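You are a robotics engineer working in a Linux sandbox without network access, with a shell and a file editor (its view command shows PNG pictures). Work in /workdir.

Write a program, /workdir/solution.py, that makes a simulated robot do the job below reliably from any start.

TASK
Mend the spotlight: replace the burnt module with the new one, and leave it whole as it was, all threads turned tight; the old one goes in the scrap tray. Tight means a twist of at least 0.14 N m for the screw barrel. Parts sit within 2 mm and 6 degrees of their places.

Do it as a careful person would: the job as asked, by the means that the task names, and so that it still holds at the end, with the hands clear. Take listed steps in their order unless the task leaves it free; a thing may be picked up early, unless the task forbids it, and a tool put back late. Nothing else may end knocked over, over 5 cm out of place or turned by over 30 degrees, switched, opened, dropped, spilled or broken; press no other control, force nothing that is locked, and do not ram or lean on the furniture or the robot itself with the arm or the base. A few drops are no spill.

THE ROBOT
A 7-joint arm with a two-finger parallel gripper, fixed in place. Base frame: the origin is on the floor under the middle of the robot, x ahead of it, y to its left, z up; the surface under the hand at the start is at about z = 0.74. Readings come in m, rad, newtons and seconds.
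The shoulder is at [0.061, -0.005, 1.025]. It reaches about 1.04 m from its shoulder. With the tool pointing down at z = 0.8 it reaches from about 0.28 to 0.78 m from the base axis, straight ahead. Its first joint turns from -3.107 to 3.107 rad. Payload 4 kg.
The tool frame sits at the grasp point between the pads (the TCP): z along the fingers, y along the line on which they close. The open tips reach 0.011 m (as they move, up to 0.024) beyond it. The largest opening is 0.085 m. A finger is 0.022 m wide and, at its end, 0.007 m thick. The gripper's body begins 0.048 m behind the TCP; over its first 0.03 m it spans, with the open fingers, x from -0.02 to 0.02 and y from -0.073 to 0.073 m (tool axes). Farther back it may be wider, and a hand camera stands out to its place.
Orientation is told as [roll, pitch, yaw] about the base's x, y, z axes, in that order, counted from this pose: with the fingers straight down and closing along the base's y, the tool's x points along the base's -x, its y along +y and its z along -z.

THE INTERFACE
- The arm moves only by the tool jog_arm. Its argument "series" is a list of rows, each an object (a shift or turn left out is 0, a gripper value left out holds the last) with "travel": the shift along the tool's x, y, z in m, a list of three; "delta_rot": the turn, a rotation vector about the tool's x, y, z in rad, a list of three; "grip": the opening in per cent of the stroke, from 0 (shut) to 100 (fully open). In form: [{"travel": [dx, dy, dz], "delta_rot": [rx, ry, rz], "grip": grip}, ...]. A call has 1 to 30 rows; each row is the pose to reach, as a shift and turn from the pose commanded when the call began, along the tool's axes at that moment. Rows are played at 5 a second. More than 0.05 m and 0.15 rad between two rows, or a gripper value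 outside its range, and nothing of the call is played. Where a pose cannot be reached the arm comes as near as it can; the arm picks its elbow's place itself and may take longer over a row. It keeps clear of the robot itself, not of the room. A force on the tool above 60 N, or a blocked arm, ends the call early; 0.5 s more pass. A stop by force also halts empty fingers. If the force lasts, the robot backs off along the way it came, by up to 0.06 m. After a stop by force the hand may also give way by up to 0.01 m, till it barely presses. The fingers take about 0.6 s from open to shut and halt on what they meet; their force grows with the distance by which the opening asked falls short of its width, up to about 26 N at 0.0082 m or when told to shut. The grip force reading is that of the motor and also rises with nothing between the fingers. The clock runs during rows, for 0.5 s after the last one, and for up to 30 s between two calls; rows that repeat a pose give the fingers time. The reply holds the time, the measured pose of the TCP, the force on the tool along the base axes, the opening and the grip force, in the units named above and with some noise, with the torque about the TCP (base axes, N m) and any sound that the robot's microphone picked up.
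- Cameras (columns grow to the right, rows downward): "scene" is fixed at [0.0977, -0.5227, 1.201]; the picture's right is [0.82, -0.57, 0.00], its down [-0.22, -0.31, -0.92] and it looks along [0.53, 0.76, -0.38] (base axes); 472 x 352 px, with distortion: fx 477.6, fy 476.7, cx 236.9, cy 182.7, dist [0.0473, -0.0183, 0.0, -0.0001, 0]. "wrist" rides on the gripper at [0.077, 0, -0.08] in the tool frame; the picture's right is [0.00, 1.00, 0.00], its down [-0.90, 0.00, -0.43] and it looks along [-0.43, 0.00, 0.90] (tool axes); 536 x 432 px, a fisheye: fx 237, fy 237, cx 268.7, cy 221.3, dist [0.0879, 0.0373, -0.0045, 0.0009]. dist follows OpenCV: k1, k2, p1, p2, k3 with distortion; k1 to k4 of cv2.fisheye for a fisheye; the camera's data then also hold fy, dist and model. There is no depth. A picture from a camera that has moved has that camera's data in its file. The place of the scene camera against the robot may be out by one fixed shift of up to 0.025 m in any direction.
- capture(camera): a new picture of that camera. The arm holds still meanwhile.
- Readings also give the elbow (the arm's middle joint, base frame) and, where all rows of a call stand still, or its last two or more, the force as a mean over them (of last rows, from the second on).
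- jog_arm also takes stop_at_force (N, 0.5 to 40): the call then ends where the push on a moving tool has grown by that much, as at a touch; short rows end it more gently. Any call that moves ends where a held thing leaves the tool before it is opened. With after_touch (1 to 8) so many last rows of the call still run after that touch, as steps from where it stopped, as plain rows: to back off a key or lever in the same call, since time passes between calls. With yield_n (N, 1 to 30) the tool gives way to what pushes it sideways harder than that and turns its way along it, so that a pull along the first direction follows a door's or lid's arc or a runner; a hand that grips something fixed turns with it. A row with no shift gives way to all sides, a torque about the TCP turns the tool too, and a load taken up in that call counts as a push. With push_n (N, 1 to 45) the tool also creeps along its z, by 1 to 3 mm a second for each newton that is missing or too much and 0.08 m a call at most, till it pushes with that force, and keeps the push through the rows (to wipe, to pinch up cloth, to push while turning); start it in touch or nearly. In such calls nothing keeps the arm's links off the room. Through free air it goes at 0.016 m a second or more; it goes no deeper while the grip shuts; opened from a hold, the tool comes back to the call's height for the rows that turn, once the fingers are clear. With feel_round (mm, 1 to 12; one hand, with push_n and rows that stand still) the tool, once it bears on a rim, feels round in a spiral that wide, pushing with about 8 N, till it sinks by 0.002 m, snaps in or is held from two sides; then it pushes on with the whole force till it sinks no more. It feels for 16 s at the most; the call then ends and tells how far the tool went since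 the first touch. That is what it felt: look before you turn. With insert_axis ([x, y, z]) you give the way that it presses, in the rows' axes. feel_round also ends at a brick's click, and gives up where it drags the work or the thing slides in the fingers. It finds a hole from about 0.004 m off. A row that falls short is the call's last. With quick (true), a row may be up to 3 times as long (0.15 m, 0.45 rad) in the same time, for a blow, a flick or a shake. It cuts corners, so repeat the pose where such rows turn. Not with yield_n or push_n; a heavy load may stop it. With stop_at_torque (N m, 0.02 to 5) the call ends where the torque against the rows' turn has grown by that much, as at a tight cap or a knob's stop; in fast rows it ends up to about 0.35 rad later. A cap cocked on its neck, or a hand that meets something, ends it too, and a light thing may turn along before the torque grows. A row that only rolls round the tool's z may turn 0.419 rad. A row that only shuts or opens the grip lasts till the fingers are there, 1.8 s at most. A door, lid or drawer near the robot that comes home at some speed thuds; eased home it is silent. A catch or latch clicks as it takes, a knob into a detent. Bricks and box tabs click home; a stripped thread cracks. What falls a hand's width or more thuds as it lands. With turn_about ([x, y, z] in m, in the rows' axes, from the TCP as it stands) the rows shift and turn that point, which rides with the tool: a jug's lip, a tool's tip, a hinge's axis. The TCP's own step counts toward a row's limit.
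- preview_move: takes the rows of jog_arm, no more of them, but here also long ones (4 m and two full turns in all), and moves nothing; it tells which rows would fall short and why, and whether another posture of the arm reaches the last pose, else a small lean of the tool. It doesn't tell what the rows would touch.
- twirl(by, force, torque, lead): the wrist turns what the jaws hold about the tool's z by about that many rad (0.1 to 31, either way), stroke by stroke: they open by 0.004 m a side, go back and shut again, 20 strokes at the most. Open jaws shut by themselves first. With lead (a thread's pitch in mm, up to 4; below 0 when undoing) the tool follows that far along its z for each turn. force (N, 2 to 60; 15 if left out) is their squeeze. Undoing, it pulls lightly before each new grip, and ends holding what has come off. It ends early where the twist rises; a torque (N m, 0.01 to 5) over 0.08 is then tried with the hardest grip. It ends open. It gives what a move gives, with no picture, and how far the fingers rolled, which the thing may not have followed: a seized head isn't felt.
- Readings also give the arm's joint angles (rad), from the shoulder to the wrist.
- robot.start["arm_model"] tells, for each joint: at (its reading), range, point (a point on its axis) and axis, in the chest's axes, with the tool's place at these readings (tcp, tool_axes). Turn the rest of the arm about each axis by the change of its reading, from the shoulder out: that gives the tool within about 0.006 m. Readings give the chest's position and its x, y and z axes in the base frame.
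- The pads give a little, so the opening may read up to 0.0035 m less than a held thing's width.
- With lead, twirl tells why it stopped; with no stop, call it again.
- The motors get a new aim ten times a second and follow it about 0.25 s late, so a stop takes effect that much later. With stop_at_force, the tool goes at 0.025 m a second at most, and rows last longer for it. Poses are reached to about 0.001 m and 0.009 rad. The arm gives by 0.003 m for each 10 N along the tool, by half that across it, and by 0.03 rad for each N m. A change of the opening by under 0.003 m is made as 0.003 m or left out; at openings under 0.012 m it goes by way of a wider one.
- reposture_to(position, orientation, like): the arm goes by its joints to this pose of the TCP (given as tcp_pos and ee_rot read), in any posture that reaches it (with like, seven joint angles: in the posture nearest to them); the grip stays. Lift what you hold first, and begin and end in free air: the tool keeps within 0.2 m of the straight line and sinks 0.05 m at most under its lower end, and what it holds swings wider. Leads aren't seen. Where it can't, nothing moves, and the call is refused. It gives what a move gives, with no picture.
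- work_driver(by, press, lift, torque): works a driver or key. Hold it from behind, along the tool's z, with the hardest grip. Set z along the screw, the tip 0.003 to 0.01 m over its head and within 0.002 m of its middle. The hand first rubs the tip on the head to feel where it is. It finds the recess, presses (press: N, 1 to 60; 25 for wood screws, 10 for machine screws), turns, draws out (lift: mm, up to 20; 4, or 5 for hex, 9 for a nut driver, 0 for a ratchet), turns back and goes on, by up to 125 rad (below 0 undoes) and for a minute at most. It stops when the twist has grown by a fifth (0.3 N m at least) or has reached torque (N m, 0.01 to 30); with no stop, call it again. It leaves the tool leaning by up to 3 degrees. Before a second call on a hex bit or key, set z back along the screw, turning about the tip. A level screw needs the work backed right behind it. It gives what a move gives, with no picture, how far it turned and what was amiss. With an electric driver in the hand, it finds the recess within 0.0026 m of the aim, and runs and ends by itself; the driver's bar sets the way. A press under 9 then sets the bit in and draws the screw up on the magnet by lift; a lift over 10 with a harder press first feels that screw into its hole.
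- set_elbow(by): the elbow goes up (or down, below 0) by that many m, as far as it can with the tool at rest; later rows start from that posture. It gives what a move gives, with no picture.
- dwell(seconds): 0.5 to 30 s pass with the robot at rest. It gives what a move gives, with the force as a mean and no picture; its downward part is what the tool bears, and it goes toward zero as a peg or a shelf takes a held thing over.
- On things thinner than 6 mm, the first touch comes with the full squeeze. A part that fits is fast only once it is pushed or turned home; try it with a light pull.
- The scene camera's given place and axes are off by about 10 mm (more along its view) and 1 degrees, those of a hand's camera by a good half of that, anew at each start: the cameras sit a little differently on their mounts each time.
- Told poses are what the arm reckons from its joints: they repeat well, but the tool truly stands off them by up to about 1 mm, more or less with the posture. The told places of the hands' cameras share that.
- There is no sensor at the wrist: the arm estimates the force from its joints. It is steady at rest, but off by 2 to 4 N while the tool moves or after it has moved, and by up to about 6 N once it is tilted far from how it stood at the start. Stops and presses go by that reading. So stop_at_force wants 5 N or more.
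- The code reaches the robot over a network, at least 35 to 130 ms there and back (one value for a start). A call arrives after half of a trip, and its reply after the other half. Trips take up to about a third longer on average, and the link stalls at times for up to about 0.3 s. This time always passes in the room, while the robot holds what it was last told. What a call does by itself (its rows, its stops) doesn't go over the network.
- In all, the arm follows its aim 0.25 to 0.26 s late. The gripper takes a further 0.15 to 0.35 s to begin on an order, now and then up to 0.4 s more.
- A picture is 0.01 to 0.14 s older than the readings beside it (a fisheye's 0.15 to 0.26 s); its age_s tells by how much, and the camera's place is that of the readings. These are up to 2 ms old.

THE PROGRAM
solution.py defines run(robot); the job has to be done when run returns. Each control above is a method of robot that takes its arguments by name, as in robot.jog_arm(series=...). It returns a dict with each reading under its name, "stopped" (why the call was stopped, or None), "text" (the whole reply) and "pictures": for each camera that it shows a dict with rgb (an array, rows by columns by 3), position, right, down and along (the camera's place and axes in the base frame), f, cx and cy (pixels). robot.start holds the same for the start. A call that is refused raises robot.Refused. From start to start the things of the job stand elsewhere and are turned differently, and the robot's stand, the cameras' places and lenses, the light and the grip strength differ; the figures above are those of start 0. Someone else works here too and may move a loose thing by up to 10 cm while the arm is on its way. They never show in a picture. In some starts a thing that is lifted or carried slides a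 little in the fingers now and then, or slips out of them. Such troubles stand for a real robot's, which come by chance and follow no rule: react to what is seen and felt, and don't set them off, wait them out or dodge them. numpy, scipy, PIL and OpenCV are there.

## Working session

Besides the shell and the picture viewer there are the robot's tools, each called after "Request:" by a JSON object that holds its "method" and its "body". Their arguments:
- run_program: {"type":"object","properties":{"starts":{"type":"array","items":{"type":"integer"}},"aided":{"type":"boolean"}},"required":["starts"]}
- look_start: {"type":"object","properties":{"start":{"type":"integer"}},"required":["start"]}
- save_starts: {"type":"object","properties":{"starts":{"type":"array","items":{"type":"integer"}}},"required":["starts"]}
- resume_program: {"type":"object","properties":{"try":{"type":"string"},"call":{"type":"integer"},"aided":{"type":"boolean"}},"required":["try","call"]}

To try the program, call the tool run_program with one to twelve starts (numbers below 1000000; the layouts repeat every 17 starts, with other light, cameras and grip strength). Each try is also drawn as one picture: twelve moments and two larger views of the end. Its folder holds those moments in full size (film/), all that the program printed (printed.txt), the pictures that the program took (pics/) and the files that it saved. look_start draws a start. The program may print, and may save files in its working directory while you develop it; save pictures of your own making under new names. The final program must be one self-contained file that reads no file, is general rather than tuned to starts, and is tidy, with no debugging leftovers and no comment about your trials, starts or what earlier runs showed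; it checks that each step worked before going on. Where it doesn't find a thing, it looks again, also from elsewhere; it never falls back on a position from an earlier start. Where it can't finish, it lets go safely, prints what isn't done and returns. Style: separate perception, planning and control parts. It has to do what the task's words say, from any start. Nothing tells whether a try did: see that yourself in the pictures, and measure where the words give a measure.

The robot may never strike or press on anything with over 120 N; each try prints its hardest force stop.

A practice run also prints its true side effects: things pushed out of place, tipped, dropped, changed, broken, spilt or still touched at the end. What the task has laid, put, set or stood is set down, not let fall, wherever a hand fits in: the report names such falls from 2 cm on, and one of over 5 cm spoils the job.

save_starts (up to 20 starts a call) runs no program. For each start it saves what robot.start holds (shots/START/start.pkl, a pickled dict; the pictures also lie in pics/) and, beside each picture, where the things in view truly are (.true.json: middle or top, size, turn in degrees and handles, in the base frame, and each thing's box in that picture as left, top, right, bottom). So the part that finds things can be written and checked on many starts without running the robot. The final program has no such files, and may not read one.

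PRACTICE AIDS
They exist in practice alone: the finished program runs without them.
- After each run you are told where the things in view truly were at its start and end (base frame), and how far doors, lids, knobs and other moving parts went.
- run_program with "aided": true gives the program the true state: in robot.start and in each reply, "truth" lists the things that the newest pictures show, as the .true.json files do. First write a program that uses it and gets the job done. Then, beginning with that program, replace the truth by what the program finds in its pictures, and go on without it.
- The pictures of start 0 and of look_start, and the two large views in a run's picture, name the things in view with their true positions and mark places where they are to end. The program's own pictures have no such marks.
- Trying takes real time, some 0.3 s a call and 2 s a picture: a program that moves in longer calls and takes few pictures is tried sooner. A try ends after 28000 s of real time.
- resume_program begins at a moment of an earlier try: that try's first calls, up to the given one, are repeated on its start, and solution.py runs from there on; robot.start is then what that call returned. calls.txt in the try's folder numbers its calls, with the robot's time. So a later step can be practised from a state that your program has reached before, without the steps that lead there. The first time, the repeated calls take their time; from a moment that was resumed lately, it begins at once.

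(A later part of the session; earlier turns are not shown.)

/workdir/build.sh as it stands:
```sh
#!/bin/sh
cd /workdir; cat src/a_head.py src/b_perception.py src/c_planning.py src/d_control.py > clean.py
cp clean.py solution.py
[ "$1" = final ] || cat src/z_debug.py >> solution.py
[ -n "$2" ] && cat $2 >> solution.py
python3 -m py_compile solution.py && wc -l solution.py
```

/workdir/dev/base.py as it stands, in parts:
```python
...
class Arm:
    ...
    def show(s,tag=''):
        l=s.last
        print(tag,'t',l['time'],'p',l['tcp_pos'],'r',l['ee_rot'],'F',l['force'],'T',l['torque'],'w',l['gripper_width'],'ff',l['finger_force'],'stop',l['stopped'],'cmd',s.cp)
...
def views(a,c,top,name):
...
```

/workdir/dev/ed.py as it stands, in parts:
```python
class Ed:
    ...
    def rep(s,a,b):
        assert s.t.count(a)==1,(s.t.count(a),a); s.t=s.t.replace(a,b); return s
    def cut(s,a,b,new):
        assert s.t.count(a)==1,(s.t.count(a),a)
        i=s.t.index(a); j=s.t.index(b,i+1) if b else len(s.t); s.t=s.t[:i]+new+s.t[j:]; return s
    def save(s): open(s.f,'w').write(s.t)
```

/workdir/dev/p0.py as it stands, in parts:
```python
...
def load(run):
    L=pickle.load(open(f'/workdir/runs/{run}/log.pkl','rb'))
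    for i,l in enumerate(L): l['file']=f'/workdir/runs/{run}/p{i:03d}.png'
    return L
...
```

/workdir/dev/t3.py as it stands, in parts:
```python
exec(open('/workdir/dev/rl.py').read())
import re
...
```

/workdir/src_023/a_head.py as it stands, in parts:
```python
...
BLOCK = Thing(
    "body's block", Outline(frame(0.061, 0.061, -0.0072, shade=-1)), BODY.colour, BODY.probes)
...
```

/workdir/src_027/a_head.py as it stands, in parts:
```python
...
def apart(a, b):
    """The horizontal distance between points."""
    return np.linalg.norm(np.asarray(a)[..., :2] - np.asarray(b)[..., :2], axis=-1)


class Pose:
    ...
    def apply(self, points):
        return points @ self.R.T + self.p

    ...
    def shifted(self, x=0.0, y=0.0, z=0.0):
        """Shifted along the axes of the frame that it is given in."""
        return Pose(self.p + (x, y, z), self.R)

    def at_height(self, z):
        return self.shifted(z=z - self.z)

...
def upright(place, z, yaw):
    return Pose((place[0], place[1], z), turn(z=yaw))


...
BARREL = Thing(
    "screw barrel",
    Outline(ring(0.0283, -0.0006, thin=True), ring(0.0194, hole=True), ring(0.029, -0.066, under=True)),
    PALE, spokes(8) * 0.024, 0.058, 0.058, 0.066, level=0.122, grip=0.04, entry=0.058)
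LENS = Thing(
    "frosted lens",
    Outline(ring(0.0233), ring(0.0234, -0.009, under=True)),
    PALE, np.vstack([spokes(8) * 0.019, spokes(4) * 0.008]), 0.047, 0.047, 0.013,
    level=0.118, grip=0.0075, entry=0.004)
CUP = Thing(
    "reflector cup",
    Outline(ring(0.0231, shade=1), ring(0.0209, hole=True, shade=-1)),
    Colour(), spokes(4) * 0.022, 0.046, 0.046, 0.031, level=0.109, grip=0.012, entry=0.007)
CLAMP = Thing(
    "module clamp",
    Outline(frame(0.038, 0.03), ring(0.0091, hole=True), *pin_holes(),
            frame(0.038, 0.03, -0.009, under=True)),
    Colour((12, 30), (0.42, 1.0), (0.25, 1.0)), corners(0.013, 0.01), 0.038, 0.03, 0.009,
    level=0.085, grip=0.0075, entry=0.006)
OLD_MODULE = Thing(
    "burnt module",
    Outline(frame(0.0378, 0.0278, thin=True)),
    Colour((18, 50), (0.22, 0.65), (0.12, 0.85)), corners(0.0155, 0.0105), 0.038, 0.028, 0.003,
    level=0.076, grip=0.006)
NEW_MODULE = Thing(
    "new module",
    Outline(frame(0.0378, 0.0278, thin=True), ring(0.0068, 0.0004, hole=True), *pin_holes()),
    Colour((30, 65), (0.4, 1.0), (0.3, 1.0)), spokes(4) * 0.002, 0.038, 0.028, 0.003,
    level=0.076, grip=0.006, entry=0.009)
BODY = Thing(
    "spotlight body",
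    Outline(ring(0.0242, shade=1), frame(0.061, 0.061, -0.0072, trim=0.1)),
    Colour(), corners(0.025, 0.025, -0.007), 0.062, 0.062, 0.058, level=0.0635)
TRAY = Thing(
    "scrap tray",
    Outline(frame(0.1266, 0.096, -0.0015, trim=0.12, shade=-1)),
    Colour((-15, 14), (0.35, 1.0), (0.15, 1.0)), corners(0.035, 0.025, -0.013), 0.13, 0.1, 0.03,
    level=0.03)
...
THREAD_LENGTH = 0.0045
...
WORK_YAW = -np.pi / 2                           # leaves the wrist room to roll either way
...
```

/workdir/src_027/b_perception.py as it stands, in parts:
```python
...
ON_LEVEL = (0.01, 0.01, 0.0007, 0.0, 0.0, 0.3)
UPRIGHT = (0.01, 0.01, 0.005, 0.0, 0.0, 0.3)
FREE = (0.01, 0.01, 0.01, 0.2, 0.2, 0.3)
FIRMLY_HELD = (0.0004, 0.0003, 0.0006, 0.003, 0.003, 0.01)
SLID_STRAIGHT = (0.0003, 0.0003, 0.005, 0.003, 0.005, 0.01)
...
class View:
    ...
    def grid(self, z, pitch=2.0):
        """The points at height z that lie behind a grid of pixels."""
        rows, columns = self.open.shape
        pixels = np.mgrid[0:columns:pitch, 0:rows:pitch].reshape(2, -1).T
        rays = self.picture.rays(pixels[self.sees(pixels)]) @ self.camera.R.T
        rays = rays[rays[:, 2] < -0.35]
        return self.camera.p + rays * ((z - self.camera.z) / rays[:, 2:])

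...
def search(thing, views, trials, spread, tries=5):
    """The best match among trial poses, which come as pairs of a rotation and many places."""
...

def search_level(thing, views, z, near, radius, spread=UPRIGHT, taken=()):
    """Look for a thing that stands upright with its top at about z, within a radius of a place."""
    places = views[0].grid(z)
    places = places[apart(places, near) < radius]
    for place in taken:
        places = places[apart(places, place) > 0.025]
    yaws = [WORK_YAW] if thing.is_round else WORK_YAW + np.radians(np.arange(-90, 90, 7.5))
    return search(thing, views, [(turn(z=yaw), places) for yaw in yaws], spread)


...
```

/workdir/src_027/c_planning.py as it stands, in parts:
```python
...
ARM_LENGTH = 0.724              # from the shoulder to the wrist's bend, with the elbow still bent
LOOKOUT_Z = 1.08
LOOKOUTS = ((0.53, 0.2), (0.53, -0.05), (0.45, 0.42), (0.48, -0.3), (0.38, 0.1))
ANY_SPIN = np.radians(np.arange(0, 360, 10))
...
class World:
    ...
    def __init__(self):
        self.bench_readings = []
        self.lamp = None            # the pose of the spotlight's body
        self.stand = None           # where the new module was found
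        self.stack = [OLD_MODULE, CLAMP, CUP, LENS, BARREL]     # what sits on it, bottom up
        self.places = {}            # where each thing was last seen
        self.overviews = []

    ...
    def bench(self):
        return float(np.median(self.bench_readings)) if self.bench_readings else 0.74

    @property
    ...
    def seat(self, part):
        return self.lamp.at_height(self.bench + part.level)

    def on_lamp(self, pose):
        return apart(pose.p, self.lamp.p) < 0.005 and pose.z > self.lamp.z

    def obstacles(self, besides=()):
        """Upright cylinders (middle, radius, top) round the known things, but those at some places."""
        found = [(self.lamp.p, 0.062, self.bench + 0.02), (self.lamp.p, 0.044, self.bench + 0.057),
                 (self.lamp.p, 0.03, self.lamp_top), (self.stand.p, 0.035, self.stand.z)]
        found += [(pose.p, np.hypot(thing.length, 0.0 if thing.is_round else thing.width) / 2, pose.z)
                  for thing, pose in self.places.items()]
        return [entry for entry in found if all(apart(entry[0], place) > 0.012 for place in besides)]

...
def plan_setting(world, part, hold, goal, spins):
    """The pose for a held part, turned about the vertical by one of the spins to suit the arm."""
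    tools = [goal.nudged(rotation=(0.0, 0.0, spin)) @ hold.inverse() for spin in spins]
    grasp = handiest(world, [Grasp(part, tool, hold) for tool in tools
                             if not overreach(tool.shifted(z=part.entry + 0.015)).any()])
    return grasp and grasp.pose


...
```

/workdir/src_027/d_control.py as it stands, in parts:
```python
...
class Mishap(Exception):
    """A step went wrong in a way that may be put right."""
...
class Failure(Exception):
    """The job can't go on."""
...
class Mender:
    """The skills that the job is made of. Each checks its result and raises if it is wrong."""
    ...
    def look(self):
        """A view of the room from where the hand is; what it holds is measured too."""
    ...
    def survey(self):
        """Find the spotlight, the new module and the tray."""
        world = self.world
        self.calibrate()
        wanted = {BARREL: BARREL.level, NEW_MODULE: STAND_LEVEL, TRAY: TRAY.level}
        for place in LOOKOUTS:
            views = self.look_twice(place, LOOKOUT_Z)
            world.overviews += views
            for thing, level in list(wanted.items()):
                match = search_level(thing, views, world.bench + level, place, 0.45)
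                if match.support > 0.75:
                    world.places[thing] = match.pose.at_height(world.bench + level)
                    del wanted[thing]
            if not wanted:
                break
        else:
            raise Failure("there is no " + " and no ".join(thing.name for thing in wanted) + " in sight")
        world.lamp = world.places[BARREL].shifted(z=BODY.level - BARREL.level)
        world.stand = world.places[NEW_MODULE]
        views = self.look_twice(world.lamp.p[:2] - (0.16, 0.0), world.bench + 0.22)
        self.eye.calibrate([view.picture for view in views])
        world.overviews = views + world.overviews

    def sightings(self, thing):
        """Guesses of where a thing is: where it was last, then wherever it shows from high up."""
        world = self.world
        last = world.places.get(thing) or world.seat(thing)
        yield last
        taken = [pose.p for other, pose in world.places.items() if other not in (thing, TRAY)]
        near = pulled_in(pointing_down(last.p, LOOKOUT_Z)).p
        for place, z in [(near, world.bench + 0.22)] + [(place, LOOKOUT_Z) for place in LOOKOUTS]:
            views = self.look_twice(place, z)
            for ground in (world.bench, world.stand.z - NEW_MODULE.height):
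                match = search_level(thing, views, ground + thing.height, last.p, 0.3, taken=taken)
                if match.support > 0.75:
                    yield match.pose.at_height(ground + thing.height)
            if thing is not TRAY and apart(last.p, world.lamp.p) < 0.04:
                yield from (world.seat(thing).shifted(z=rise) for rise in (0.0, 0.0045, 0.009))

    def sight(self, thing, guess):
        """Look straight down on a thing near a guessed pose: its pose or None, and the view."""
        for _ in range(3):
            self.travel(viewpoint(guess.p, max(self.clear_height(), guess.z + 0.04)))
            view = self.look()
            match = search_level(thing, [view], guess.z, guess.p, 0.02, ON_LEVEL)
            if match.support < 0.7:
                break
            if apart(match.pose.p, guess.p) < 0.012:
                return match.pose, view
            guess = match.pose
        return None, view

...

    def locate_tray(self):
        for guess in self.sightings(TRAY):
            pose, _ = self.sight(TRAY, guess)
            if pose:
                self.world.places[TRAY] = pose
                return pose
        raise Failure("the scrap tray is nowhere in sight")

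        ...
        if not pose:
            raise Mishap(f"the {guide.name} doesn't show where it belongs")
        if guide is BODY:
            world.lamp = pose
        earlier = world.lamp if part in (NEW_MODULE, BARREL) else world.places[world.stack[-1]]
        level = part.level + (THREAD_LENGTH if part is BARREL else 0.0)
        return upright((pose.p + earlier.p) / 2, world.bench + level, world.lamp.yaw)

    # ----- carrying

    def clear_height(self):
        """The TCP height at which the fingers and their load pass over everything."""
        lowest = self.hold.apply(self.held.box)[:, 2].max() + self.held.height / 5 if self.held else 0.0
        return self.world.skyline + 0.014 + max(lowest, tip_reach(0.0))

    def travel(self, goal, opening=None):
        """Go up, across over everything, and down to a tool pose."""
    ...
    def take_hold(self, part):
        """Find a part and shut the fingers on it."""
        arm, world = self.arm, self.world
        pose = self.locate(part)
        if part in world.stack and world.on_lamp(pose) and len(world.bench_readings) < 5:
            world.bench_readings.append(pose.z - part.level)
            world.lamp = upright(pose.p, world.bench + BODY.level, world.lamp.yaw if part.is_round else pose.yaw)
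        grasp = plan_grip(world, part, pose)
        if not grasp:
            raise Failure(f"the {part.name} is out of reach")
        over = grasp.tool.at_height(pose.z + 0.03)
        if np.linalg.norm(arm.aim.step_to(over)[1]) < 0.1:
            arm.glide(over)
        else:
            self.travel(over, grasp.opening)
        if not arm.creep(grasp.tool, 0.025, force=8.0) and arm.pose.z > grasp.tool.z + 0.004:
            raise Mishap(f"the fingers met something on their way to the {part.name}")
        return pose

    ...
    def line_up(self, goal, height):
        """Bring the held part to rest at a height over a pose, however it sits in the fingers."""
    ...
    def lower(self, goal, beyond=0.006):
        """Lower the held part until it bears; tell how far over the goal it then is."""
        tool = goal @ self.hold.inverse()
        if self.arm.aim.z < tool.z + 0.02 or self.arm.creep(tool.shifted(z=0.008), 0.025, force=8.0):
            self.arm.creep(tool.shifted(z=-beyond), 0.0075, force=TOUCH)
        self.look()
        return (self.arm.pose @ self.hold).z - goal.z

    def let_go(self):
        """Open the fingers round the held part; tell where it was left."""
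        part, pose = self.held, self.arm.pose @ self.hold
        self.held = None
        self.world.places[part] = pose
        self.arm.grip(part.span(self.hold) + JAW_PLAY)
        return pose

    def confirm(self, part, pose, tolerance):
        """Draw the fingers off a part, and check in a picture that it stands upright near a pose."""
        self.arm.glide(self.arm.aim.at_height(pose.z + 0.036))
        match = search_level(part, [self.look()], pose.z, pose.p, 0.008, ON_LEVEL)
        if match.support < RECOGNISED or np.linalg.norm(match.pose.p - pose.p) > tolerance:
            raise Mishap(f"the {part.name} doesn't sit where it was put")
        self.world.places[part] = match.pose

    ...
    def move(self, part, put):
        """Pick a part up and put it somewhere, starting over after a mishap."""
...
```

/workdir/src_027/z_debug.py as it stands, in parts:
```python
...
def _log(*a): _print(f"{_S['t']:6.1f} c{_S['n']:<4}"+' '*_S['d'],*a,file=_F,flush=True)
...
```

```bash
cd /workdir && sed -n 300,580p src/d_control.py; cat src/z_debug.py; cat dev/f_slip.py; cat dev/ev.py
```

```text
        if fastened and part is BARREL:
            pose = self.unscrew(pose)
        self.shut_on(part, pose)
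        if fastened and part is CLAMP:
            self.unsnap()
        start, before = arm.aim, fastened and self.look()
        arm.creep(start.shifted(z=0.012), 0.015)
        if fastened and body_rise(before, self.look(), world.lamp) > 0.0045:
            arm.creep(start, 0.01, force=10.0)
            self.let_go()
            raise Mishap(f"the {part.name} is still fast on the body")
        if part in world.stack:
            world.stack.remove(part)
        del world.places[part]
        for _ in range(3):
            arm.glide(arm.aim.at_height(max(arm.aim.z, self.clear_height())))
            self.look()
            if arm.aim.z > self.clear_height() - 0.004:
                break

    def line_up(self, goal, height):
        """Bring the held part to rest at a height over a pose, however it sits in the fingers."""
        self.travel((goal @ self.hold.inverse()).shifted(z=height + self.held.height / 5))
        for _ in range(4):
            slides = self.slides
            view = self.look()
            if self.slides == slides:
                return view
            self.arm.glide((goal @ self.hold.inverse()).shifted(z=height + self.held.height / 5))
        raise Mishap(f"the {self.held.name} keeps sliding in the fingers")

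    def lower(self, goal, beyond=0.006):
        """Lower the held part until it bears; tell how far over the goal it then is."""
        tool = goal @ self.hold.inverse()
        if self.arm.aim.z < tool.z + 0.02 or self.arm.creep(tool.shifted(z=0.008), 0.025, force=8.0):
            self.arm.creep(tool.shifted(z=-beyond), 0.0075, force=TOUCH)
        self.look()
        return (self.arm.pose @ self.hold).z - goal.z

    def let_go(self):
        """Open the fingers round the held part; tell where it was left."""
        part, pose = self.held, self.arm.pose @ self.hold
        self.held = None
        self.world.places[part] = pose
        self.arm.grip(part.span(self.hold) + JAW_PLAY)
        return pose

    def confirm(self, part, pose, tolerance):
        """Draw the fingers off a part, and check in a picture that it stands upright near a pose."""
        self.arm.glide(self.arm.aim.at_height(pose.z + 0.036))
        match = search_level(part, [self.look()], pose.z, pose.p, 0.008, ON_LEVEL)
        if match.support < RECOGNISED or np.linalg.norm(match.pose.p - pose.p) > tolerance:
            raise Mishap(f"the {part.name} doesn't sit where it was put")
        self.world.places[part] = match.pose

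    # ----- putting down

    def park(self):
        """Stand the held part on a bare spot of the bench."""
        part, world = self.held, self.world
        refused = []
        for spot in parking_spots(world):
            if len(refused) > 8 or any(apart(spot, other) < 0.05 for other in refused):
                continue
            goal = plan_setting(world, part, self.hold, upright(spot, world.bench + part.height, WORK_YAW), ANY_SPIN)
            self.travel(viewpoint(spot, self.clear_height()))
            if goal and self.look().is_bare(spot, 0.05):
                break
            refused.append(spot)
        else:
            raise Failure(f"there is no bare spot for the {part.name}")
        self.line_up(goal, 0.012)
        if self.lower(goal) > 0.003 and self.lower(goal) > 0.003:
            raise Mishap(f"something is under the {part.name}")
        self.confirm(part, self.let_go(), 0.005)

    def scrap(self):
        """Lay the held old module in the tray."""
        for _ in range(ATTEMPTS):
            tray = self.locate_tray()
            goal = plan_scrapping(self.world, self.hold)
            if not goal:
                raise Failure("the scrap tray is out of reach")
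            match = fit(TRAY, [self.line_up(goal, 0.045)], tray, ON_LEVEL)
            if match.support > RECOGNISED and apart(match.pose.p, tray.p) < 0.004:
                break
        else:
            raise Failure("the scrap tray doesn't stay where it was seen")
        if self.lower(goal) > 0.012 and self.lower(goal) > 0.012:
            raise Mishap("something is in the way in the scrap tray")
        self.let_go()
        if not self.is_scrapped():
            raise Mishap("the burnt module doesn't show in the scrap tray")

    def is_scrapped(self):
        tray, z = self.locate_tray(), self.world.bench + TRAY_FLOOR + OLD_MODULE.height
        match = search_level(OLD_MODULE, [self.look()], z, tray.p, 0.06)
        inside = np.abs(tray.inverse().apply(match.pose.p)[:2]) < (TRAY.length / 2, TRAY.width / 2)
        return match.support > RECOGNISED and inside.all()

    def install(self):
        """Put the held part in its place on the spotlight, and fasten it if it is the kind."""
        part, world = self.held, self.world
        seat = self.locate_seat(part)
        seat = plan_setting(world, part, self.hold, seat, ANY_SPIN if part.is_round else (0.0, np.pi))
        if not seat:
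            raise Mishap(f"the {part.name} is held in a way that doesn't reach its place")
        self.arm.sounds.clear()
        misses = []
        while True:
            goal = seat.shifted(*likeliest_offset(misses))
            self.line_up(goal, part.entry + 0.007)
            if self.lower(goal, 0.004) < 0.003:
                break
            misses.append(self.arm.pose.apply(self.hold.p) - seat.p)
            if len(misses) > 15:
                raise Mishap(f"the {part.name} doesn't go into its place")
        if part is CLAMP:
            self.snap_home(seat)
        self.let_go()
        if part is BARREL:
            self.tighten()
        self.confirm(part, seat.at_height(world.bench + part.level), 0.002)
        if part is BARREL and self.locate(BARREL).z > world.bench_readings[0] + BARREL.level + 0.0015:
            raise Mishap("the screw barrel stands higher than it did")
        world.stack.append(part)

    # ----- the fastenings

    def unscrew(self, pose):
        """Turn the barrel up off its thread, stroke by stroke; tell where it then stands."""
        arm = self.arm
        start, left = arm.aim, THREAD_ANGLE + 1.5
        rest = min(wrist_roll(start), 2.5)
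        for _ in range(12):
            arm.roll_to(rest + STROKE, 1.9)
            arm.grip(0.0)
            if abs(arm.opening - BARREL.width) > 0.004:
                raise Mishap("the fingers didn't shut on the screw barrel")
            left += arm.roll_to(rest, 1.2)
            arm.grip(BARREL.width + JAW_PLAY)
            if left < 0:
                arm.roll_to(rest, 1.9)
                arm.glide(start)
                return pose.at_height(self.world.bench + BARREL.level + THREAD_LENGTH)
        raise Mishap("the screw barrel doesn't turn")

    def unsnap(self):
        """Wiggle the held clamp until it pops off its pins; a straight pull would lift the lamp."""
        start = self.arm.aim
        self.arm.sounds.clear()
        for angle in (0.05, -0.05, 0.08, -0.08):
            self.arm.creep(start.nudged(rotation=(0.0, 0.0, angle)), 0.01)
            if self.arm.heard("pop"):
                break
        self.arm.creep(start, 0.01)

    def snap_home(self, seat):
        """Press the held clamp down until it snaps onto its pins."""
        arm = self.arm
        resting = arm.aim.at_height(arm.pose.z)
        for depth in (0.013, 0.018, 0.023):
            if arm.heard("snap"):
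                break
            arm.creep(resting.shifted(z=-depth), 0.01)
        snapped = arm.heard("snap")
        arm.sounds.clear()
        arm.creep(resting.at_height(arm.pose.z), 0.02)
        self.look()
        if arm.heard("pop") or not snapped and (arm.pose @ self.hold).z > seat.z + 0.0005:
            raise Mishap("the module clamp didn't snap home")

    def tighten(self):
        """Screw the barrel down until it stalls with a twist that is felt to be enough.

        The grip is light, so that the pads slip before the thread suffers. The torque reading
        drifts when the arm moves, so the twist is taken as its drop when the fingers open.
        """
        arm, world = self.arm, self.world
        start = pointing_down(world.lamp.p, world.seat(BARREL).z + 0.002 - BARREL.grip + tip_reach(BARREL.width))
        squeeze, left, twists = 0.005, THREAD_ANGLE + 0.4, [0.0]
        for _ in range(22):
            arm.glide(start)
            arm.grip(BARREL.width - squeeze)
            left -= arm.roll_to(wrist_roll(start) + np.clip(left, 0.5, STROKE), 0.8, lead=0.0004)
            loaded, grip_force = arm.twist(), arm.reply["finger_force"]
            arm.grip(BARREL.width + JAW_PLAY)
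            twists.append(loaded - arm.twist())
            arm.roll_to(wrist_roll(start), 1.9)
            if min(twists[-2:]) >= TIGHT:
                print(f"The screw barrel stalls at a twist of {np.mean(twists[-2:]):.2f} N m.")
                return
            squeeze = np.clip(squeeze + (TIGHTENING_GRIP - grip_force) * 0.00015, 0.004, 0.009)
        raise Mishap("the screw barrel doesn't come tight")

    # ----- whole steps

    def recover(self):
        """After a mishap: draw back, and set down whatever is still in the hand."""
        arm = self.arm
        arm.wait(1.0)
        if self.held and arm.opening < self.held.span(self.hold) - 0.006:
            self.world.places[self.held] = upright(arm.pose.p, self.world.skyline + self.held.height, WORK_YAW)
            self.held = None
        if not self.held:
            arm.grip(max(arm.opening + JAW_PLAY / 2, 0.04))
        arm.glide(arm.aim.at_height(max(arm.aim.z, self.clear_height())))
        if self.held:
            self.park()

    def move(self, part, put):
        """Pick a part up and put it somewhere, starting over after a mishap."""
        mishap = None
        for _ in range(ATTEMPTS):
            try:
                if isinstance(mishap, Blocked):
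                    self.move(mishap.part, self.park)
                elif mishap:
                    self.recover()
                self.pick(part)
                put()
                return
            except Mishap as trouble:
                print(f"Trying again: {trouble}.")
                mishap = trouble
        raise Failure(f"the {part.name} couldn't be moved in {ATTEMPTS} attempts")

    def withdraw(self):
        """Take the hand up and away from the work."""
        self.arm.glide(self.arm.aim.at_height(max(self.arm.aim.z, self.clear_height() + 0.03)))
        self.arm.glide(pointing_down(LOOKOUTS[0], LOOKOUT_Z - 0.08))

    def finish(self):
        """Make sure that the burnt module is still in the tray, and leave the work."""
        if not self.is_scrapped():
            self.move(OLD_MODULE, self.scrap)
        self.withdraw()

    def set_down(self):
        """Lower whatever is still held until it bears, and let go of it there."""
        if self.held:
            self.arm.creep(self.arm.aim.at_height(self.world.bench), 0.025, force=TOUCH)
            self.let_go()

    def give_up(self):
        """Leave things safe: nothing in the hand, and the hand clear."""
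        for step in (self.recover, self.set_down, self.withdraw):
            try:
                step()
            except (Mishap, Failure, self.arm.robot.Refused) as trouble:
                print(f"While letting go: {trouble}.")


def run(robot):
    mender = Mender(robot)
    steps = [("find the spotlight, the new module and the scrap tray", mender.survey, ())]
    steps += [(f"take off the {part.name}", mender.move, (part, mender.park))
              for part in (BARREL, LENS, CUP, CLAMP)]
    steps += [("put the burnt module in the scrap tray", mender.move, (OLD_MODULE, mender.scrap))]
    steps += [(f"fit the {part.name}", mender.move, (part, mender.install))
              for part in (NEW_MODULE, CLAMP, CUP, LENS, BARREL)]
    steps += [("make the last check", mender.finish, ())]
    for index, (_, step, arguments) in enumerate(steps):
        try:
            step(*arguments)
        except (Mishap, Failure, robot.Refused) as trouble:
            print(f"Stopping: {trouble}.")
            mender.give_up()
            print("Not done: " + "; ".join(name for name, _, _ in steps[index:]) + ".")
            return
    print("The spotlight is mended and tight, and the burnt module is in the scrap tray.")


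# ---- development harness
import pickle as _pk, traceback as _tb, functools as _ft
np.set_printoptions(precision=4,suppress=True,linewidth=250)
_F=open('log.txt','w'); _S={'t':0,'n':0,'pic':-1,'d':0}; _P=[]
_print=print
def _log(*a): _print(f"{_S['t']:6.1f} c{_S['n']:<4}"+' '*_S['d'],*a,file=_F,flush=True)
def _fmt(x):
    if isinstance(x,Pose): return f"<{x.p[0]*1000:.1f} {x.p[1]*1000:.1f} {x.p[2]*1000:.1f} y{np.degrees(x.yaw):.1f} t{np.degrees(x.tilt):.1f}>"
    if isinstance(x,Match): return f"{x.support:.2f}{_fmt(x.pose)}"
    if isinstance(x,Grasp): return _fmt(x.tool)+f' o{x.opening*1000:.0f}'
    if isinstance(x,Thing): return x.name
    if isinstance(x,View): return f"v{x.picture.n}"
    if isinstance(x,Picture): return f"p{x.n}"
    if isinstance(x,(list,tuple)): return '('+' '.join(_fmt(y) for y in x[:4])+')' if len(x)<5 else '(..)'
    if isinstance(x,float): return f"{x:.4f}"
    if isinstance(x,(Mender,Eye,Arm,World)): return ''
    if isinstance(x,np.ndarray) and x.size>6: return '[..]'
    if callable(x): return getattr(x,'__name__','f')
    return str(x)
def _wrap(f,enter=False,quiet=False):
    @_ft.wraps(f)
    def g(*a,**k):
        if enter: _log('>',f.__name__,*map(_fmt,a)); _S['d']+=1
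        try: r=f(*a,**k)
        except (Mishap,Failure) as e:
            if not hasattr(e,'logged'): e.logged=1; _log('!! RAISE',f.__name__,e)
            raise
        finally: _S['d']-=enter
        if r is not None or not enter: _log('=',f.__name__,*([] if enter else map(_fmt,a)),'->',_fmt(r))
        return r
    return g
for _n in ('search_level','search_fallen','search_askew','plan_grip','plan_setting','plan_scrapping','body_rise'):
    if _n in globals(): globals()[_n]=_wrap(globals()[_n])
for _n,_f in list(vars(Mender).items()):
    if callable(_f) and _n not in('__init__','look','travel','clear_height','sightings'): setattr(Mender,_n,_wrap(_f,True))
Eye.find_in_hand=_wrap(Eye.find_in_hand); Arm.twist=_wrap(Arm.twist)
_cal=Eye.calibrate
def _cal2(s,p):
    r=_cal(s,p); d=GIVEN_CAMERA.step_to(s.mount); _log('calibrate',r,d[0]*1000,np.degrees(d[1])); return r
Eye.calibrate=_cal2
_fit=fit
def fit(*a,**k):
    import sys
    r=_fit(*a,**k); fr=sys._getframe(1)
    while fr.f_code.co_name.startswith('<'): fr=fr.f_back
    if not fr.f_code.co_name.startswith(('search','find_in_hand')): _log('  fit',_fmt(a[0]),_fmt(a[1]),_fmt(a[2]),'->',_fmt(r))
    return r
_pic=Eye.picture
def _pic2(s,tool):
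    p=_pic(s,tool); p.n=_S['pic']; _P[-1]['mount']=(s.mount.p,s.mount.R); return p
Eye.picture=_pic2
class _Robot:
    def __init__(s,r): s._r=r; s.start=r.start; s.Refused=r.Refused; s.last=r.start
    def __getattr__(s,name):
        def call(**k):
            r=getattr(s._r,name)(**k); _S['n']+=1
            if name=='capture':
                _S['pic']+=1; p=r['pictures'][k['camera']]; cv2.imwrite(f"p{_S['pic']:03d}.png",p['rgb'][:,:,::-1]); t=r.get('truth')
                _P.append({'cam':{a:b for a,b in p.items() if a!='rgb'},'last':{a:b for a,b in s.last.items() if a not in('pictures','truth')},'truth':t and {x['name']:x for x in (t['things'] if isinstance(t,dict) else t)}})
            else:
                s.last=r; _S['t']=r['time']
                ex={a:b for a,b in k.items() if a!='series'}
                if ex or r['stopped'] or r.get('heard') or 'out of reach' in r['text'] or len(k.get('series',()))==1:
                    _log('   .',name,ex if name=='jog_arm' else '',np.array(r['tcp_pos'])*1000,r['ee_rot'],'F',r['force'],'T',r['torque'],'w',r['gripper_width'],r['finger_force'],'HEARD '+str(r['heard']) if r.get('heard') else '',(r['stopped'] or '')[:90],'OUT OF REACH'*('out of reach' in r['text']))
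            return r
        return call
_run=run
def run(robot):
    try: _run(_Robot(robot))
    except Exception as e: _log('!! CRASH',_tb.format_exc()); _print('CRASH',repr(e)[:80])
    finally: _pk.dump(_P,open('log.pkl','wb'))

import random as _rnd
_R=_rnd.SystemRandom(); _I={'n':0,'first':_R.randrange(9),'armed':None,'last':None}
_so=Mender.shut_on
def _so2(s,part,pose):
    _so(s,part,pose); key=(part.name,len(s.world.stack)-(part in s.world.stack))
    if key!=_I['last']:
        _I['last']=key
        if _I['n']>=_I['first']: _I['armed']=(s,part)
        _I['n']+=1
Mender.shut_on=_so2
_gl=Arm.glide
def _gl2(a,goal,opening=None):
    if _I['armed']:
        s,part=_I['armed']; _I['armed']=None; h=min(_R.uniform(0.01,0.045),goal.z-a.aim.z); where='lamp' if s.world.on_lamp(a.aim) else 'bench'
        _gl(a,a.aim.shifted(z=h)); a._play([a.aim.shifted(z=0.01)],a.opening+0.005); a.grip(0.0); a.wait(1.0); _gl(a,goal.at_height(max(goal.z,a.aim.z)))
        r=a.robot._r.capture(camera='scene'); _S['n']+=1; t=r['truth']; t=t['things'] if isinstance(t,dict) else t
        t=[(x.get('centre'),x.get('yaw'),x.get('tilt')) for x in t if x['name']=={'new module':'module'}.get(part.name,part.name)]
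        _log('!! SLIP',part.name,where,round(h+0.012,3),'at',a.aim.p,t,a.sounds[-2:]); return
    return _gl(a,goal,opening)
Arm.glide=_gl2
print=lambda *a: _log('PRINT',*a)
import sys,re
import numpy as np
from collections import defaultdict
sup=defaultdict(list)
for f in sys.argv[1:]:
    out=[]; fn=''; lows=0
    for l in open(f):
        m=re.search(r'> (\w+)',l[:40])
        if m: fn=m[1]
        m=re.search(r'find_in_hand  (p\d+) (\w+ \w+) <(\S+) (\S+) (\S+) \S+ t(\S+)> -> \(([\d.]+)<(\S+) (\S+) (\S+) \S+ t(\S+)> (\w+)',l)
        if m:
            sup['hand',m[2]].append((float(m[7]),f.split('/')[1][4:],m[1]))
            d=[float(m[8+i])-float(m[3+i]) for i in range(4)]
            if m[12]=='True' and max(map(abs,d))>0.5: out.append(f"{m[1]} {m[2].split()[1]}@{fn} dx{d[0]:.1f} dz{d[2]:.1f} dt{d[3]:.1f};")
        m=re.search(r'(fit|search_level) (\w+ \w+) \((v[v\d ]+)\).*-> ([\d.]+)<',l)
        if m and fn not in('look_twice','body_came_along'): sup[fn if m[1]!='fit' else 'fit',m[2]].append((float(m[4]),f.split('/')[1][4:],m[3]))
        m=re.search(r'= lower -> (\S+)',l)
        if m and float(m[1])>0.0018: out.append(f"high {float(m[1])*1000:.1f}@{l.split()[1]};")
        if '!!' in l: out.append('\n   '+l.strip()[:110])
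        m=re.search(r'HEARD (.*?)  ',l)
        if m and m[1] not in('pop','snap'): out.append('HEARD '+m[1][:30])
    print(f.split('/')[1],*out)
for k,v in sorted(sup.items()):
    v.sort()
    if v[0][0]<0.8: print(k,len(v),*[f"{a}:{b[5:]}/{c}" for a,b,c in v[:5]])
```

```bash
cd /workdir && ls shots | tr '\n' ' '; echo; python3 - <<'E'
import json,glob,re
for s in range(17):
    fs=glob.glob(f'shots/{s}/**/*.true.json',recursive=True)
    d={}
    for f in fs:
        j=json.load(open(f)); j=j['things'] if isinstance(j,dict) else j
        for t in j: d[t['name']]=t
    if s==0: print(list(d)); print(d.get('spotlight body') or list(d.values())[0])
    print(s,*[f"{k[:9]}:{(t.get('centre') or t.get('top'))[:3]} {t.get('yaw')}" for k,t in d.items() if any(w in k for w in('body','tray')) or k=='module'])
E
python3 - <<'E'
import re,glob,numpy as np
for f in sorted(glob.glob('/workdir/runs/027*/log.txt')):
    far=None;near=None
    for l in open(f):
        m=re.search(r'search_level screw barrel .*-> ([\d.]+)<(\S+) (\S+) (\S+)',l)
        if m and far is None and float(m[1])>0.75: far=np.array(list(map(float,m.groups()[1:])))
        m=re.search(r'= locate -> <(\S+) (\S+) (\S+)',l)
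        if m: near=np.array(list(map(float,m.groups()))); break
    print(f[-16:-8],(far-near).round(1),near)
E
```

```text
0 1 10 11 12 13 14 15 16 2 3 4 5 6 7 8 9 
['module', 'frosted lens', 'screw barrel', 'scrap tray', 'spotlight body']
{'name': 'spotlight body', 'centre': [0.642, 0.13, 0.784], 'size': [0.062, 0.062, 0.076], 'yaw': -90.0, 'tilt': 0, 'foot_top_z': [0.746, 0.822], 'box': [249, 213, 293, 242]}
0 module:[0.602, 0.33, 0.759] -90.0 scrap tra:[0.549, -0.117, 0.744] -114.0 spotlight:[0.642, 0.13, 0.784] -90.0
1 module:[0.702, 0.23, 0.759] -90.0 scrap tra:[0.641, -0.239, 0.744] -128.0
2 module:[0.552, 0.28, 0.759] -90.0 scrap tra:[0.573, -0.159, 0.755] -129.0 spotlight:[0.592, 0.08, 0.784] -90.0
3 module:[0.652, 0.28, 0.759] -90.0 scrap tra:[0.63, -0.175, 0.744] -61.0
4 module:[0.602, 0.33, 0.759] -90.0 scrap tra:[0.612, -0.051, 0.755] -99.0 spotlight:[0.642, 0.13, 0.784] -90.0
5 module:[0.602, 0.38, 0.759] -90.0 scrap tra:[0.607, -0.08, 0.755] -124.0 spotlight:[0.642, 0.18, 0.784] -90.0
6 module:[0.602, 0.38, 0.759] -90.0 scrap tra:[0.65, 0.024, 0.744] -91.0 spotlight:[0.642, 0.18, 0.784] -90.0
7 module:[0.652, 0.43, 0.759] -90.0 scrap tra:[0.66, 0.014, 0.755] -69.0 bulb body:[0.652, -0.262, 0.78] 0.0 spotlight:[0.692, 0.23, 0.784] -90.0
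8 module:[0.602, 0.331, 0.759] -89.0 scrap tra:[0.753, -0.116, 0.755] -91.0 spotlight:[0.642, 0.13, 0.784] -90.0 bulb body:[0.602, -0.362, 0.78] 0.0
9 module:[0.652, 0.28, 0.759] -90.0 scrap tra:[0.7, -0.128, 0.744] -128.0
10 module:[0.552, 0.38, 0.759] -90.0 scrap tra:[0.552, -0.05, 0.744] -63.0 spotlight:[0.592, 0.18, 0.784] -90.0
11 module:[0.602, 0.38, 0.759] -90.0 scrap tra:[0.654, -0.079, 0.744] -98.0 spotlight:[0.642, 0.18, 0.784] -90.0
12 module:[0.602, 0.33, 0.759] -90.0 scrap tra:[0.665, -0.04, 0.744] -100.0 spotlight:[0.642, 0.13, 0.784] -90.0
13 module:[0.652, 0.38, 0.759] -90.0 scrap tra:[0.749, -0.014, 0.755] -85.0 spotlight:[0.692, 0.18, 0.784] -90.0
14 module:[0.702, 0.28, 0.759] -90.0 scrap tra:[0.734, -0.188, 0.744] -82.0
15 module:[0.652, 0.43, 0.759] -90.0 scrap tra:[0.603, 0.049, 0.755] -111.0 spotlight:[0.692, 0.23, 0.784] -90.0
16 module:[0.652, 0.38, 0.759] -90.0 scrap tra:[0.585, -0.062, 0.755] -123.0 spotlight:[0.692, 0.18, 0.784] -90.0
start138 [0.3 1.5 0.4] [591.4  80.5 862.4]
start139 [-0.5  1.2  0. ] [692.1  81.7 863. ]
start140 [-0.5  0.1  1.2] [641.8 130.1 861.9]
start141 [-1.2  1.1 -0.9] [642.3 180.3 863.2]
start142 [-0.7  3.4 -0.1] [641.9 180.4 863.1]
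start143 [ 1.4  0.1 -1.2] [692.1 230.3 863.3]
start144 [0.8 2.2 0.1] [642.2 130.8 862.8]
start145 [ 0.3  0.4 -0.2] [691.9  80.2 862.3]
start146 [-0.2  2.5 -0.3] [591.3 179.8 862.9]
start147 [-0.5 -0.4 -1. ] [642.1 180.3 862.7]
start148 [-0.6  1.8 -0.9] [642.7 130.3 864.3]
start149 [-1.2  1.7 -0.2] [691.  181.9 863.2]
```

```bash
cd /workdir && python3 - <<'E'
import re,glob,numpy as np
from collections import defaultdict
D=defaultdict(list)
for f in sorted(glob.glob('/workdir/runs/02[47]*/log.txt')):
    L=open(f).read().split('\n'); part=None; put=None
    for i,l in enumerate(L):
        m=re.search(r'> move  (\w+ \w+) (\w+)',l)
        if m: part,put=m[1],m[2]
        if '> lower' in l: stop=False
        if '. jog_arm' in l and 'stop_at_force' in l: stop=bool(re.search(r'[a-z]{4,} [a-z]',l.split(' w ')[1]))
        m=re.search(r'= lower -> (\S+)',l)
        if m: D[part,put].append((float(m[1])*1000,stop))
for k,v in D.items():
    a=np.array([x for x,_ in v]); print(k,len(v),a.min().round(1),np.median(a).round(1),a.max().round(1),'nostop',[x for x,s in v if not s])
E
grep -n "lower" -A3 runs/027_start147/log.txt | sed -n 1,12p | cut -c1-260
```

```text
('screw barrel', 'park') 23 -1.9 -0.7 0.4 nostop []
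('frosted lens', 'park') 23 -1.4 -0.7 -0.0 nostop []
('reflector cup', 'park') 23 -1.6 -0.6 0.2 nostop []
('module clamp', 'park') 23 -1.5 -0.9 0.4 nostop []
('burnt module', 'scrap') 24 -1.6 1.7 15.7 nostop [-1.6]
('new module', 'install') 22 -1.0 -0.3 0.2 nostop [-0.8, -0.6, -0.5, -0.9, -1.0, 0.1, -0.6]
('module clamp', 'install') 22 0.2 0.9 1.5 nostop [0.6]
('reflector cup', 'install') 22 -0.8 0.1 0.7 nostop [0.2, -0.5, -0.8]
('frosted lens', 'install') 22 -1.1 -0.4 0.4 nostop [-0.3, -1.1, -0.2, -0.8, -0.7, -0.3, 0.2, -1.0, -0.4, -0.1, -0.5]
('screw barrel', 'install') 22 -1.0 -0.2 0.6 nostop [0.1, -0.3, -0.3, -0.4, -0.3, -0.3, -0.3, -0.1, -0.2, 0.1]
62: 117.9 c66     > lower  <497.1 155.3 806.7 y-90.0 t0.0>
63- 119.6 c67         . jog_arm {'stop_at_force': 8.0} [496.8 155.3 828.4] [0.003, 0.009, -1.567] F [0.6, -0.1, 1.0] T [-0.1, -0.1, 0.03] w 0.0581 37.3   
64- 122.2 c68         . jog_arm {'stop_at_force': 6.0} [496.8 155.4 819.5] [0.003, 0.009, -1.567] F [1.2, 0.0, 2.3] T [-0.15, 0.15, 0.02] w 0.0581 36.4  stopped in row 10: the force on the tool changed by as much as was asked; the commanded po 
65- 122.2 c69      = find_in_hand  p15 screw barrel <-0.3 0.0 13.5 y0.0 t179.3> -> (0.90<-0.3 0.0 13.6 y0.0 t179.3> False)
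66: 122.2 c69     = lower -> -0.0008
67- 122.2 c69     > let_go 
68- 123.6 c70         . jog_arm {} [496.9 155.4 819.5] [0.002, 0.009, -1.576] F [1.2, -0.8, 2.5] T [-0.11, 0.18, 0.02] w 0.0722 0.0   
69- 123.6 c70     = let_go -> <496.9 155.3 806.0 y-89.8 t0.2>
--
97: 148.9 c90     > lower  <527.2 275.5 753.4 y-90.0 t0.0>
98- 152.6 c91         . jog_arm {'stop_at_force': 6.0} [527.9 274.9 767. ] [0.0, 0.002, -1.567] F [0.0, 0.6, 1.1] T [-0.25, -0.15, 0.11] w 0.0466 36.3  stopped in row 14: the force on the tool changed by as much as was asked; the commanded po 
99- 152.6 c92      = find_in_hand  p23 frosted lens <0.4 -0.1 13.8 y-0.0 t179.8> -> (0.95<0.5 0.0 14.0 y-0.0 t179.7> False)
```

```bash
cd /workdir && cat dev/ed.py && cat > /tmp/e1.py <<'E'
import sys; sys.path.insert(0,'/workdir/dev')
from ed import Ed
Ed('b_perception.py').rep('FREE = (0.01, 0.01, 0.01, 0.2, 0.2, 0.3)\n','').rep('''def search_level(thing, views, z, near, radius, spread=UPRIGHT, taken=()):
    """Look for a thing that stands upright with its top at about z, within a radius of a place."""
    places = views[0].grid(z)
    places = places[apart(places, near) < radius]
''','''def search_level(thing, views, near, radius, spread=UPRIGHT, taken=()):
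    """Look for a thing that stands upright at about the height of a pose, within a radius of it."""
    places = views[0].grid(near.z)
    places = places[apart(places, near.p) < radius]
''').rep('yaws = [WORK_YAW] if thing.is_round','yaws = [near.yaw] if thing.is_round').save()

Ed('c_planning.py').rep('''        self.bench_readings = []
''','''        self.bench_readings = {}    # the bench's height, by each part as it first sat on the lamp
''').rep('''        return float(np.median(self.bench_readings)) if self.bench_readings else 0.74
''','''        return float(np.median(list(self.bench_readings.values()) or GIVEN_BENCH))
''').rep('''LOOKOUT_Z = 1.08
''','''GIVEN_BENCH = 0.74
LOOKOUT_Z = 1.08
''').rep('''    def obstacles(self''','''    def note(self, part, pose):
        """Record a measured part. One that sits at its level on the lamp tells where that stands."""
        self.places[part] = pose
        if part in self.stack and abs(pose.z - self.seat(part).z) < 0.02:
            self.bench_readings.setdefault(part, pose.z - part.level)
            self.lamp = upright(pose.p, self.bench + BODY.level, self.lamp.yaw if part.is_round else pose.yaw)

    def resting_heights(self, thing):
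        """Where a thing's top may be: on the lamp if it was there, on the bench, or on the stand."""
        seated = [self.seat(thing).z] if thing in (BODY, *self.stack) else []
        return seated + [ground + thing.height for ground in (self.bench, self.stand.z - NEW_MODULE.height)]

    def obstacles(self''').save()

Ed('d_control.py').rep('''search_level(thing, views, world.bench + level, place, 0.45)''','''search_level(thing, views, upright(place, world.bench + level, WORK_YAW), 0.45)''').rep(
'''if other not in (thing, TRAY)]''','''if other not in (thing, TRAY, *world.stack)]''').rep('''            for ground in (world.bench, world.stand.z - NEW_MODULE.height):
                match = search_level(thing, views, ground + thing.height, last.p, 0.3, taken=taken)
                if match.support > 0.75:
                    yield match.pose.at_height(ground + thing.height)
''','''            for top in world.resting_heights(thing):
                match = search_level(thing, views, last.at_height(top), 0.3, taken=taken)
                if match.support > 0.75:
                    yield match.pose.at_height(top)
''').rep('''search_level(thing, [view], guess.z, guess.p, 0.02, ON_LEVEL)''','''search_level(thing, [view], guess, 0.02, ON_LEVEL)''').rep('''                self.world.places[part] = match.pose
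                return match.pose
''','''                self.world.note(part, match.pose)
                return match.pose
''').cut('''    def locate_tray(self):''','''    # ----- carrying''','''    def spot(self, thing):
        """Measure a thing from above, wherever it has got to; None if it doesn't show."""
        return next(filter(None, (self.sight(thing, guess)[0] for guess in self.sightings(thing))), None)

    def locate_tray(self):
        pose = self.spot(TRAY)
        if not pose:
            raise Failure("the scrap tray is nowhere in sight")
        self.world.places[TRAY] = pose
        return pose

    def locate_seat(self, part):
        """Where a part belongs, measured on what it has to go onto."""
        world = self.world
        guide = world.stack[-1] if part.is_round else BODY
        pose = self.spot(guide)
        if not pose or abs(pose.z - world.seat(guide).z) > 0.003:
            raise Mishap(f"the {guide.name} doesn't show where it belongs")
        moved = apart(pose.p, world.lamp.p) > 0.004
        if moved or guide is BODY:
            world.lamp = pose.at_height(world.lamp.z)
        earlier = world.lamp if moved or part in (NEW_MODULE, BARREL) else world.places[world.stack[-1]]
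        level = part.level + (THREAD_LENGTH if part is BARREL else 0.0)
        return upright((pose.p + earlier.p) / 2, world.bench + level, world.lamp.yaw)

''').rep('''        if part in world.stack and world.on_lamp(pose) and len(world.bench_readings) < 5:
            world.bench_readings.append(pose.z - part.level)
            world.lamp = upright(pose.p, world.bench + BODY.level, world.lamp.yaw if part.is_round else pose.yaw)
''','').rep('''        return (self.arm.pose @ self.hold).z - goal.z
''','''        height = (self.arm.pose @ self.hold).z - goal.z
        if height < 0.0012 - beyond:
            raise Mishap(f"nothing bears the {self.held.name}")
        return height
''').rep('''search_level(part, [self.look()], pose.z, pose.p, 0.008, ON_LEVEL)''','''search_level(part, [self.look()], pose, 0.008, ON_LEVEL)''').rep(
'''search_level(OLD_MODULE, [self.look()], z, tray.p, 0.06)''','''search_level(OLD_MODULE, [self.look()], tray.at_height(z), 0.06)''').rep(
'world.bench_readings[0]','world.bench_readings[BARREL]').save()
E
python3 /tmp/e1.py && ./build.sh && grep -n "def spot" -B3 -A32 src/d_control.py
```

```text
class Ed:
    def __init__(s,f): s.f='/workdir/src/'+f; s.t=open(s.f).read()
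    def rep(s,a,b):
        assert s.t.count(a)==1,(s.t.count(a),a); s.t=s.t.replace(a,b); return s
    def cut(s,a,b,new):
        assert s.t.count(a)==1,(s.t.count(a),a)
        i=s.t.index(a); j=s.t.index(b,i+1) if b else len(s.t); s.t=s.t[:i]+new+s.t[j:]; return s
    def save(s): open(s.f,'w').write(s.t)
1396 solution.py
223-                return match.pose
224-        raise Failure(f"the {part.name} is nowhere in sight and in reach")
225-
226:    def spot(self, thing):
227-        """Measure a thing from above, wherever it has got to; None if it doesn't show."""
228-        return next(filter(None, (self.sight(thing, guess)[0] for guess in self.sightings(thing))), None)
229-
230-    def locate_tray(self):
231-        pose = self.spot(TRAY)
232-        if not pose:
233-            raise Failure("the scrap tray is nowhere in sight")
234-        self.world.places[TRAY] = pose
235-        return pose
236-
237-    def locate_seat(self, part):
238-        """Where a part belongs, measured on what it has to go onto."""
239-        world = self.world
240-        guide = world.stack[-1] if part.is_round else BODY
241-        pose = self.spot(guide)
242-        if not pose or abs(pose.z - world.seat(guide).z) > 0.003:
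243-            raise Mishap(f"the {guide.name} doesn't show where it belongs")
244-        moved = apart(pose.p, world.lamp.p) > 0.004
245-        if moved or guide is BODY:
246-            world.lamp = pose.at_height(world.lamp.z)
247-        earlier = world.lamp if moved or part in (NEW_MODULE, BARREL) else world.places[world.stack[-1]]
248-        level = part.level + (THREAD_LENGTH if part is BARREL else 0.0)
249-        return upright((pose.p + earlier.p) / 2, world.bench + level, world.lamp.yaw)
250-
251-    # ----- carrying
252-
253-    def clear_height(self):
254-        """The TCP height at which the fingers and their load pass over everything."""
255-        lowest = self.hold.apply(self.held.box)[:, 2].max() + self.held.height / 5 if self.held else 0.0
256-        return self.world.skyline + 0.014 + max(lowest, tip_reach(0.0))
257-
258-    def travel(self, goal, opening=None):
```

```bash
cd /workdir && cat > dev/f_lamp.py <<'E'

import random as _rnd
_R=_rnd.SystemRandom()
def _corrupt(w,why):
    a=_R.uniform(0,6.28); d=_R.uniform(0.01,0.09)*np.array([np.cos(a),np.sin(a)])
    w.lamp=w.lamp.shifted(*d)
    for t in w.stack:
        if t in w.places: w.places[t]=w.places[t].shifted(*d)
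    _log('!! CORRUPT',why,d)
_pk0=Mender.pick
def _pk1(s,part):
    if part in s.world.stack and _R.random()<0.5: _corrupt(s.world,'pick '+part.name)
    return _pk0(s,part)
Mender.pick=_pk1
_ls0=Mender.locate_seat
def _ls1(s,part):
    if _R.random()<0.5: _corrupt(s.world,'seat '+part.name)
    return _ls0(s,part)
Mender.locate_seat=_ls1
print=lambda *a: _log('!! PRINT',*a)
E
cat > dev/f_block.py <<'E'

import random as _rnd
_R=_rnd.SystemRandom()
_sc0=Mender.scrap
def _sc1(s):
    _sc0(s); w=s.world
    victim=_R.choice([CLAMP,CLAMP,CLAMP,NEW_MODULE,LENS,CUP]); vp=w.places[victim]
    def put():
        best=None
        for k in range(200):
            a=_R.choice([1,-1])*np.pi/2+_R.uniform(-0.5,0.5); r=_R.uniform(0.056,0.075)+0.012*(victim is NEW_MODULE)
            p=vp.apply(np.array([np.cos(a)*r,np.sin(a)*r,0]))
            gap=min(apart(p,m)-rad for m,rad,_ in w.obstacles([vp.p]))
            if best is None or min(gap,0.06)>best[0]: best=(min(gap,0.06),p,r,a)
        _log('!! BLOCK',victim.name,best)
        goal=plan_setting(w,BARREL,s.hold,upright(best[1],w.bench+BARREL.height,WORK_YAW),ANY_SPIN)
        s.line_up(goal,0.04); s.lower(goal); s.confirm(BARREL,s.let_go(),0.005)
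    s.move(BARREL,put)
Mender.scrap=_sc1
print=lambda *a: _log('!! PRINT',*a)
E
./build.sh dev dev/f_lamp.py
python3 - <<'E'
import re,glob
for f in sorted(glob.glob('/workdir/runs/02[47]*/log.txt')):
    z=[float(m[1]) for m in re.finditer(r'= locate -> <\S+ \S+ (\S+)',open(f).read())]
    print(round(z[-1]-z[0],1),end=' ')
E
```

```text
1416 solution.py
-0.6 0.0 -47.8 -0.3 -1.0 -0.4 0.0 -0.6 0.3 Traceback (most recent call last):
  File "<stdin>", line 4, in <module>
IndexError: list index out of range
```

Request:
{"method": "run_program", "body": {"starts": [138,139]}}

```text
start 138: the program ran to its end; ended at 578 s after 414 calls; force stops 0; side effects: none; picture: runs/028_start138/film.png
truly, at the start (base frame, m): module middle [0.552, 0.28, 0.759], turned -90.0 degrees; frosted lens middle [0.592, 0.08, 0.852], turned -90.0 degrees; screw barrel middle [0.592, 0.08, 0.829], turned -90.0 degrees; scrap tray top [0.573, -0.159, 0.744], turned -129.0 degrees
truly, at the end (base frame, m): frosted lens middle [0.592, 0.08, 0.852], turned -80.0 degrees; screw barrel middle [0.592, 0.08, 0.829], turned 103.0 degrees; burnt module middle [0.573, -0.16, 0.745], turned -90.0 degrees; scrap tray top [0.574, -0.159, 0.744], turned -129.0 degrees; spotlight body middle [0.592, 0.08, 0.784], turned -91.0 degrees; leaflet middle [0.785, 0.174, 0.873], turned -77.0 degrees; scrap tray middle [0.574, -0.159, 0.755], turned -129.0 degrees

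start 139: the program ran to its end; ended at 610 s after 418 calls; force stops 0; side effects: none; picture: runs/028_start139/film.png
truly, at the start (base frame, m): module middle [0.652, 0.28, 0.759], turned -90.0 degrees; frosted lens middle [0.692, 0.08, 0.852], turned -90.0 degrees; screw barrel middle [0.692, 0.08, 0.829], turned -90.0 degrees; scrap tray top [0.63, -0.174, 0.744], turned -61.0 degrees; scrap tray middle [0.63, -0.174, 0.755], turned -61.0 degrees; spotlight body middle [0.692, 0.08, 0.784], turned -90.0 degrees
truly, at the end (base frame, m): frosted lens middle [0.693, 0.08, 0.852], turned -67.0 degrees; screw barrel middle [0.692, 0.08, 0.829], turned 35.0 degrees; burnt module middle [0.63, -0.174, 0.745], turned -90.0 degrees; scrap tray top [0.63, -0.174, 0.744], turned -61.0 degrees; spotlight body middle [0.692, 0.08, 0.784], turned -91.0 degrees; leaflet middle [0.917, 0.137, 0.873], turned -81.0 degrees
```

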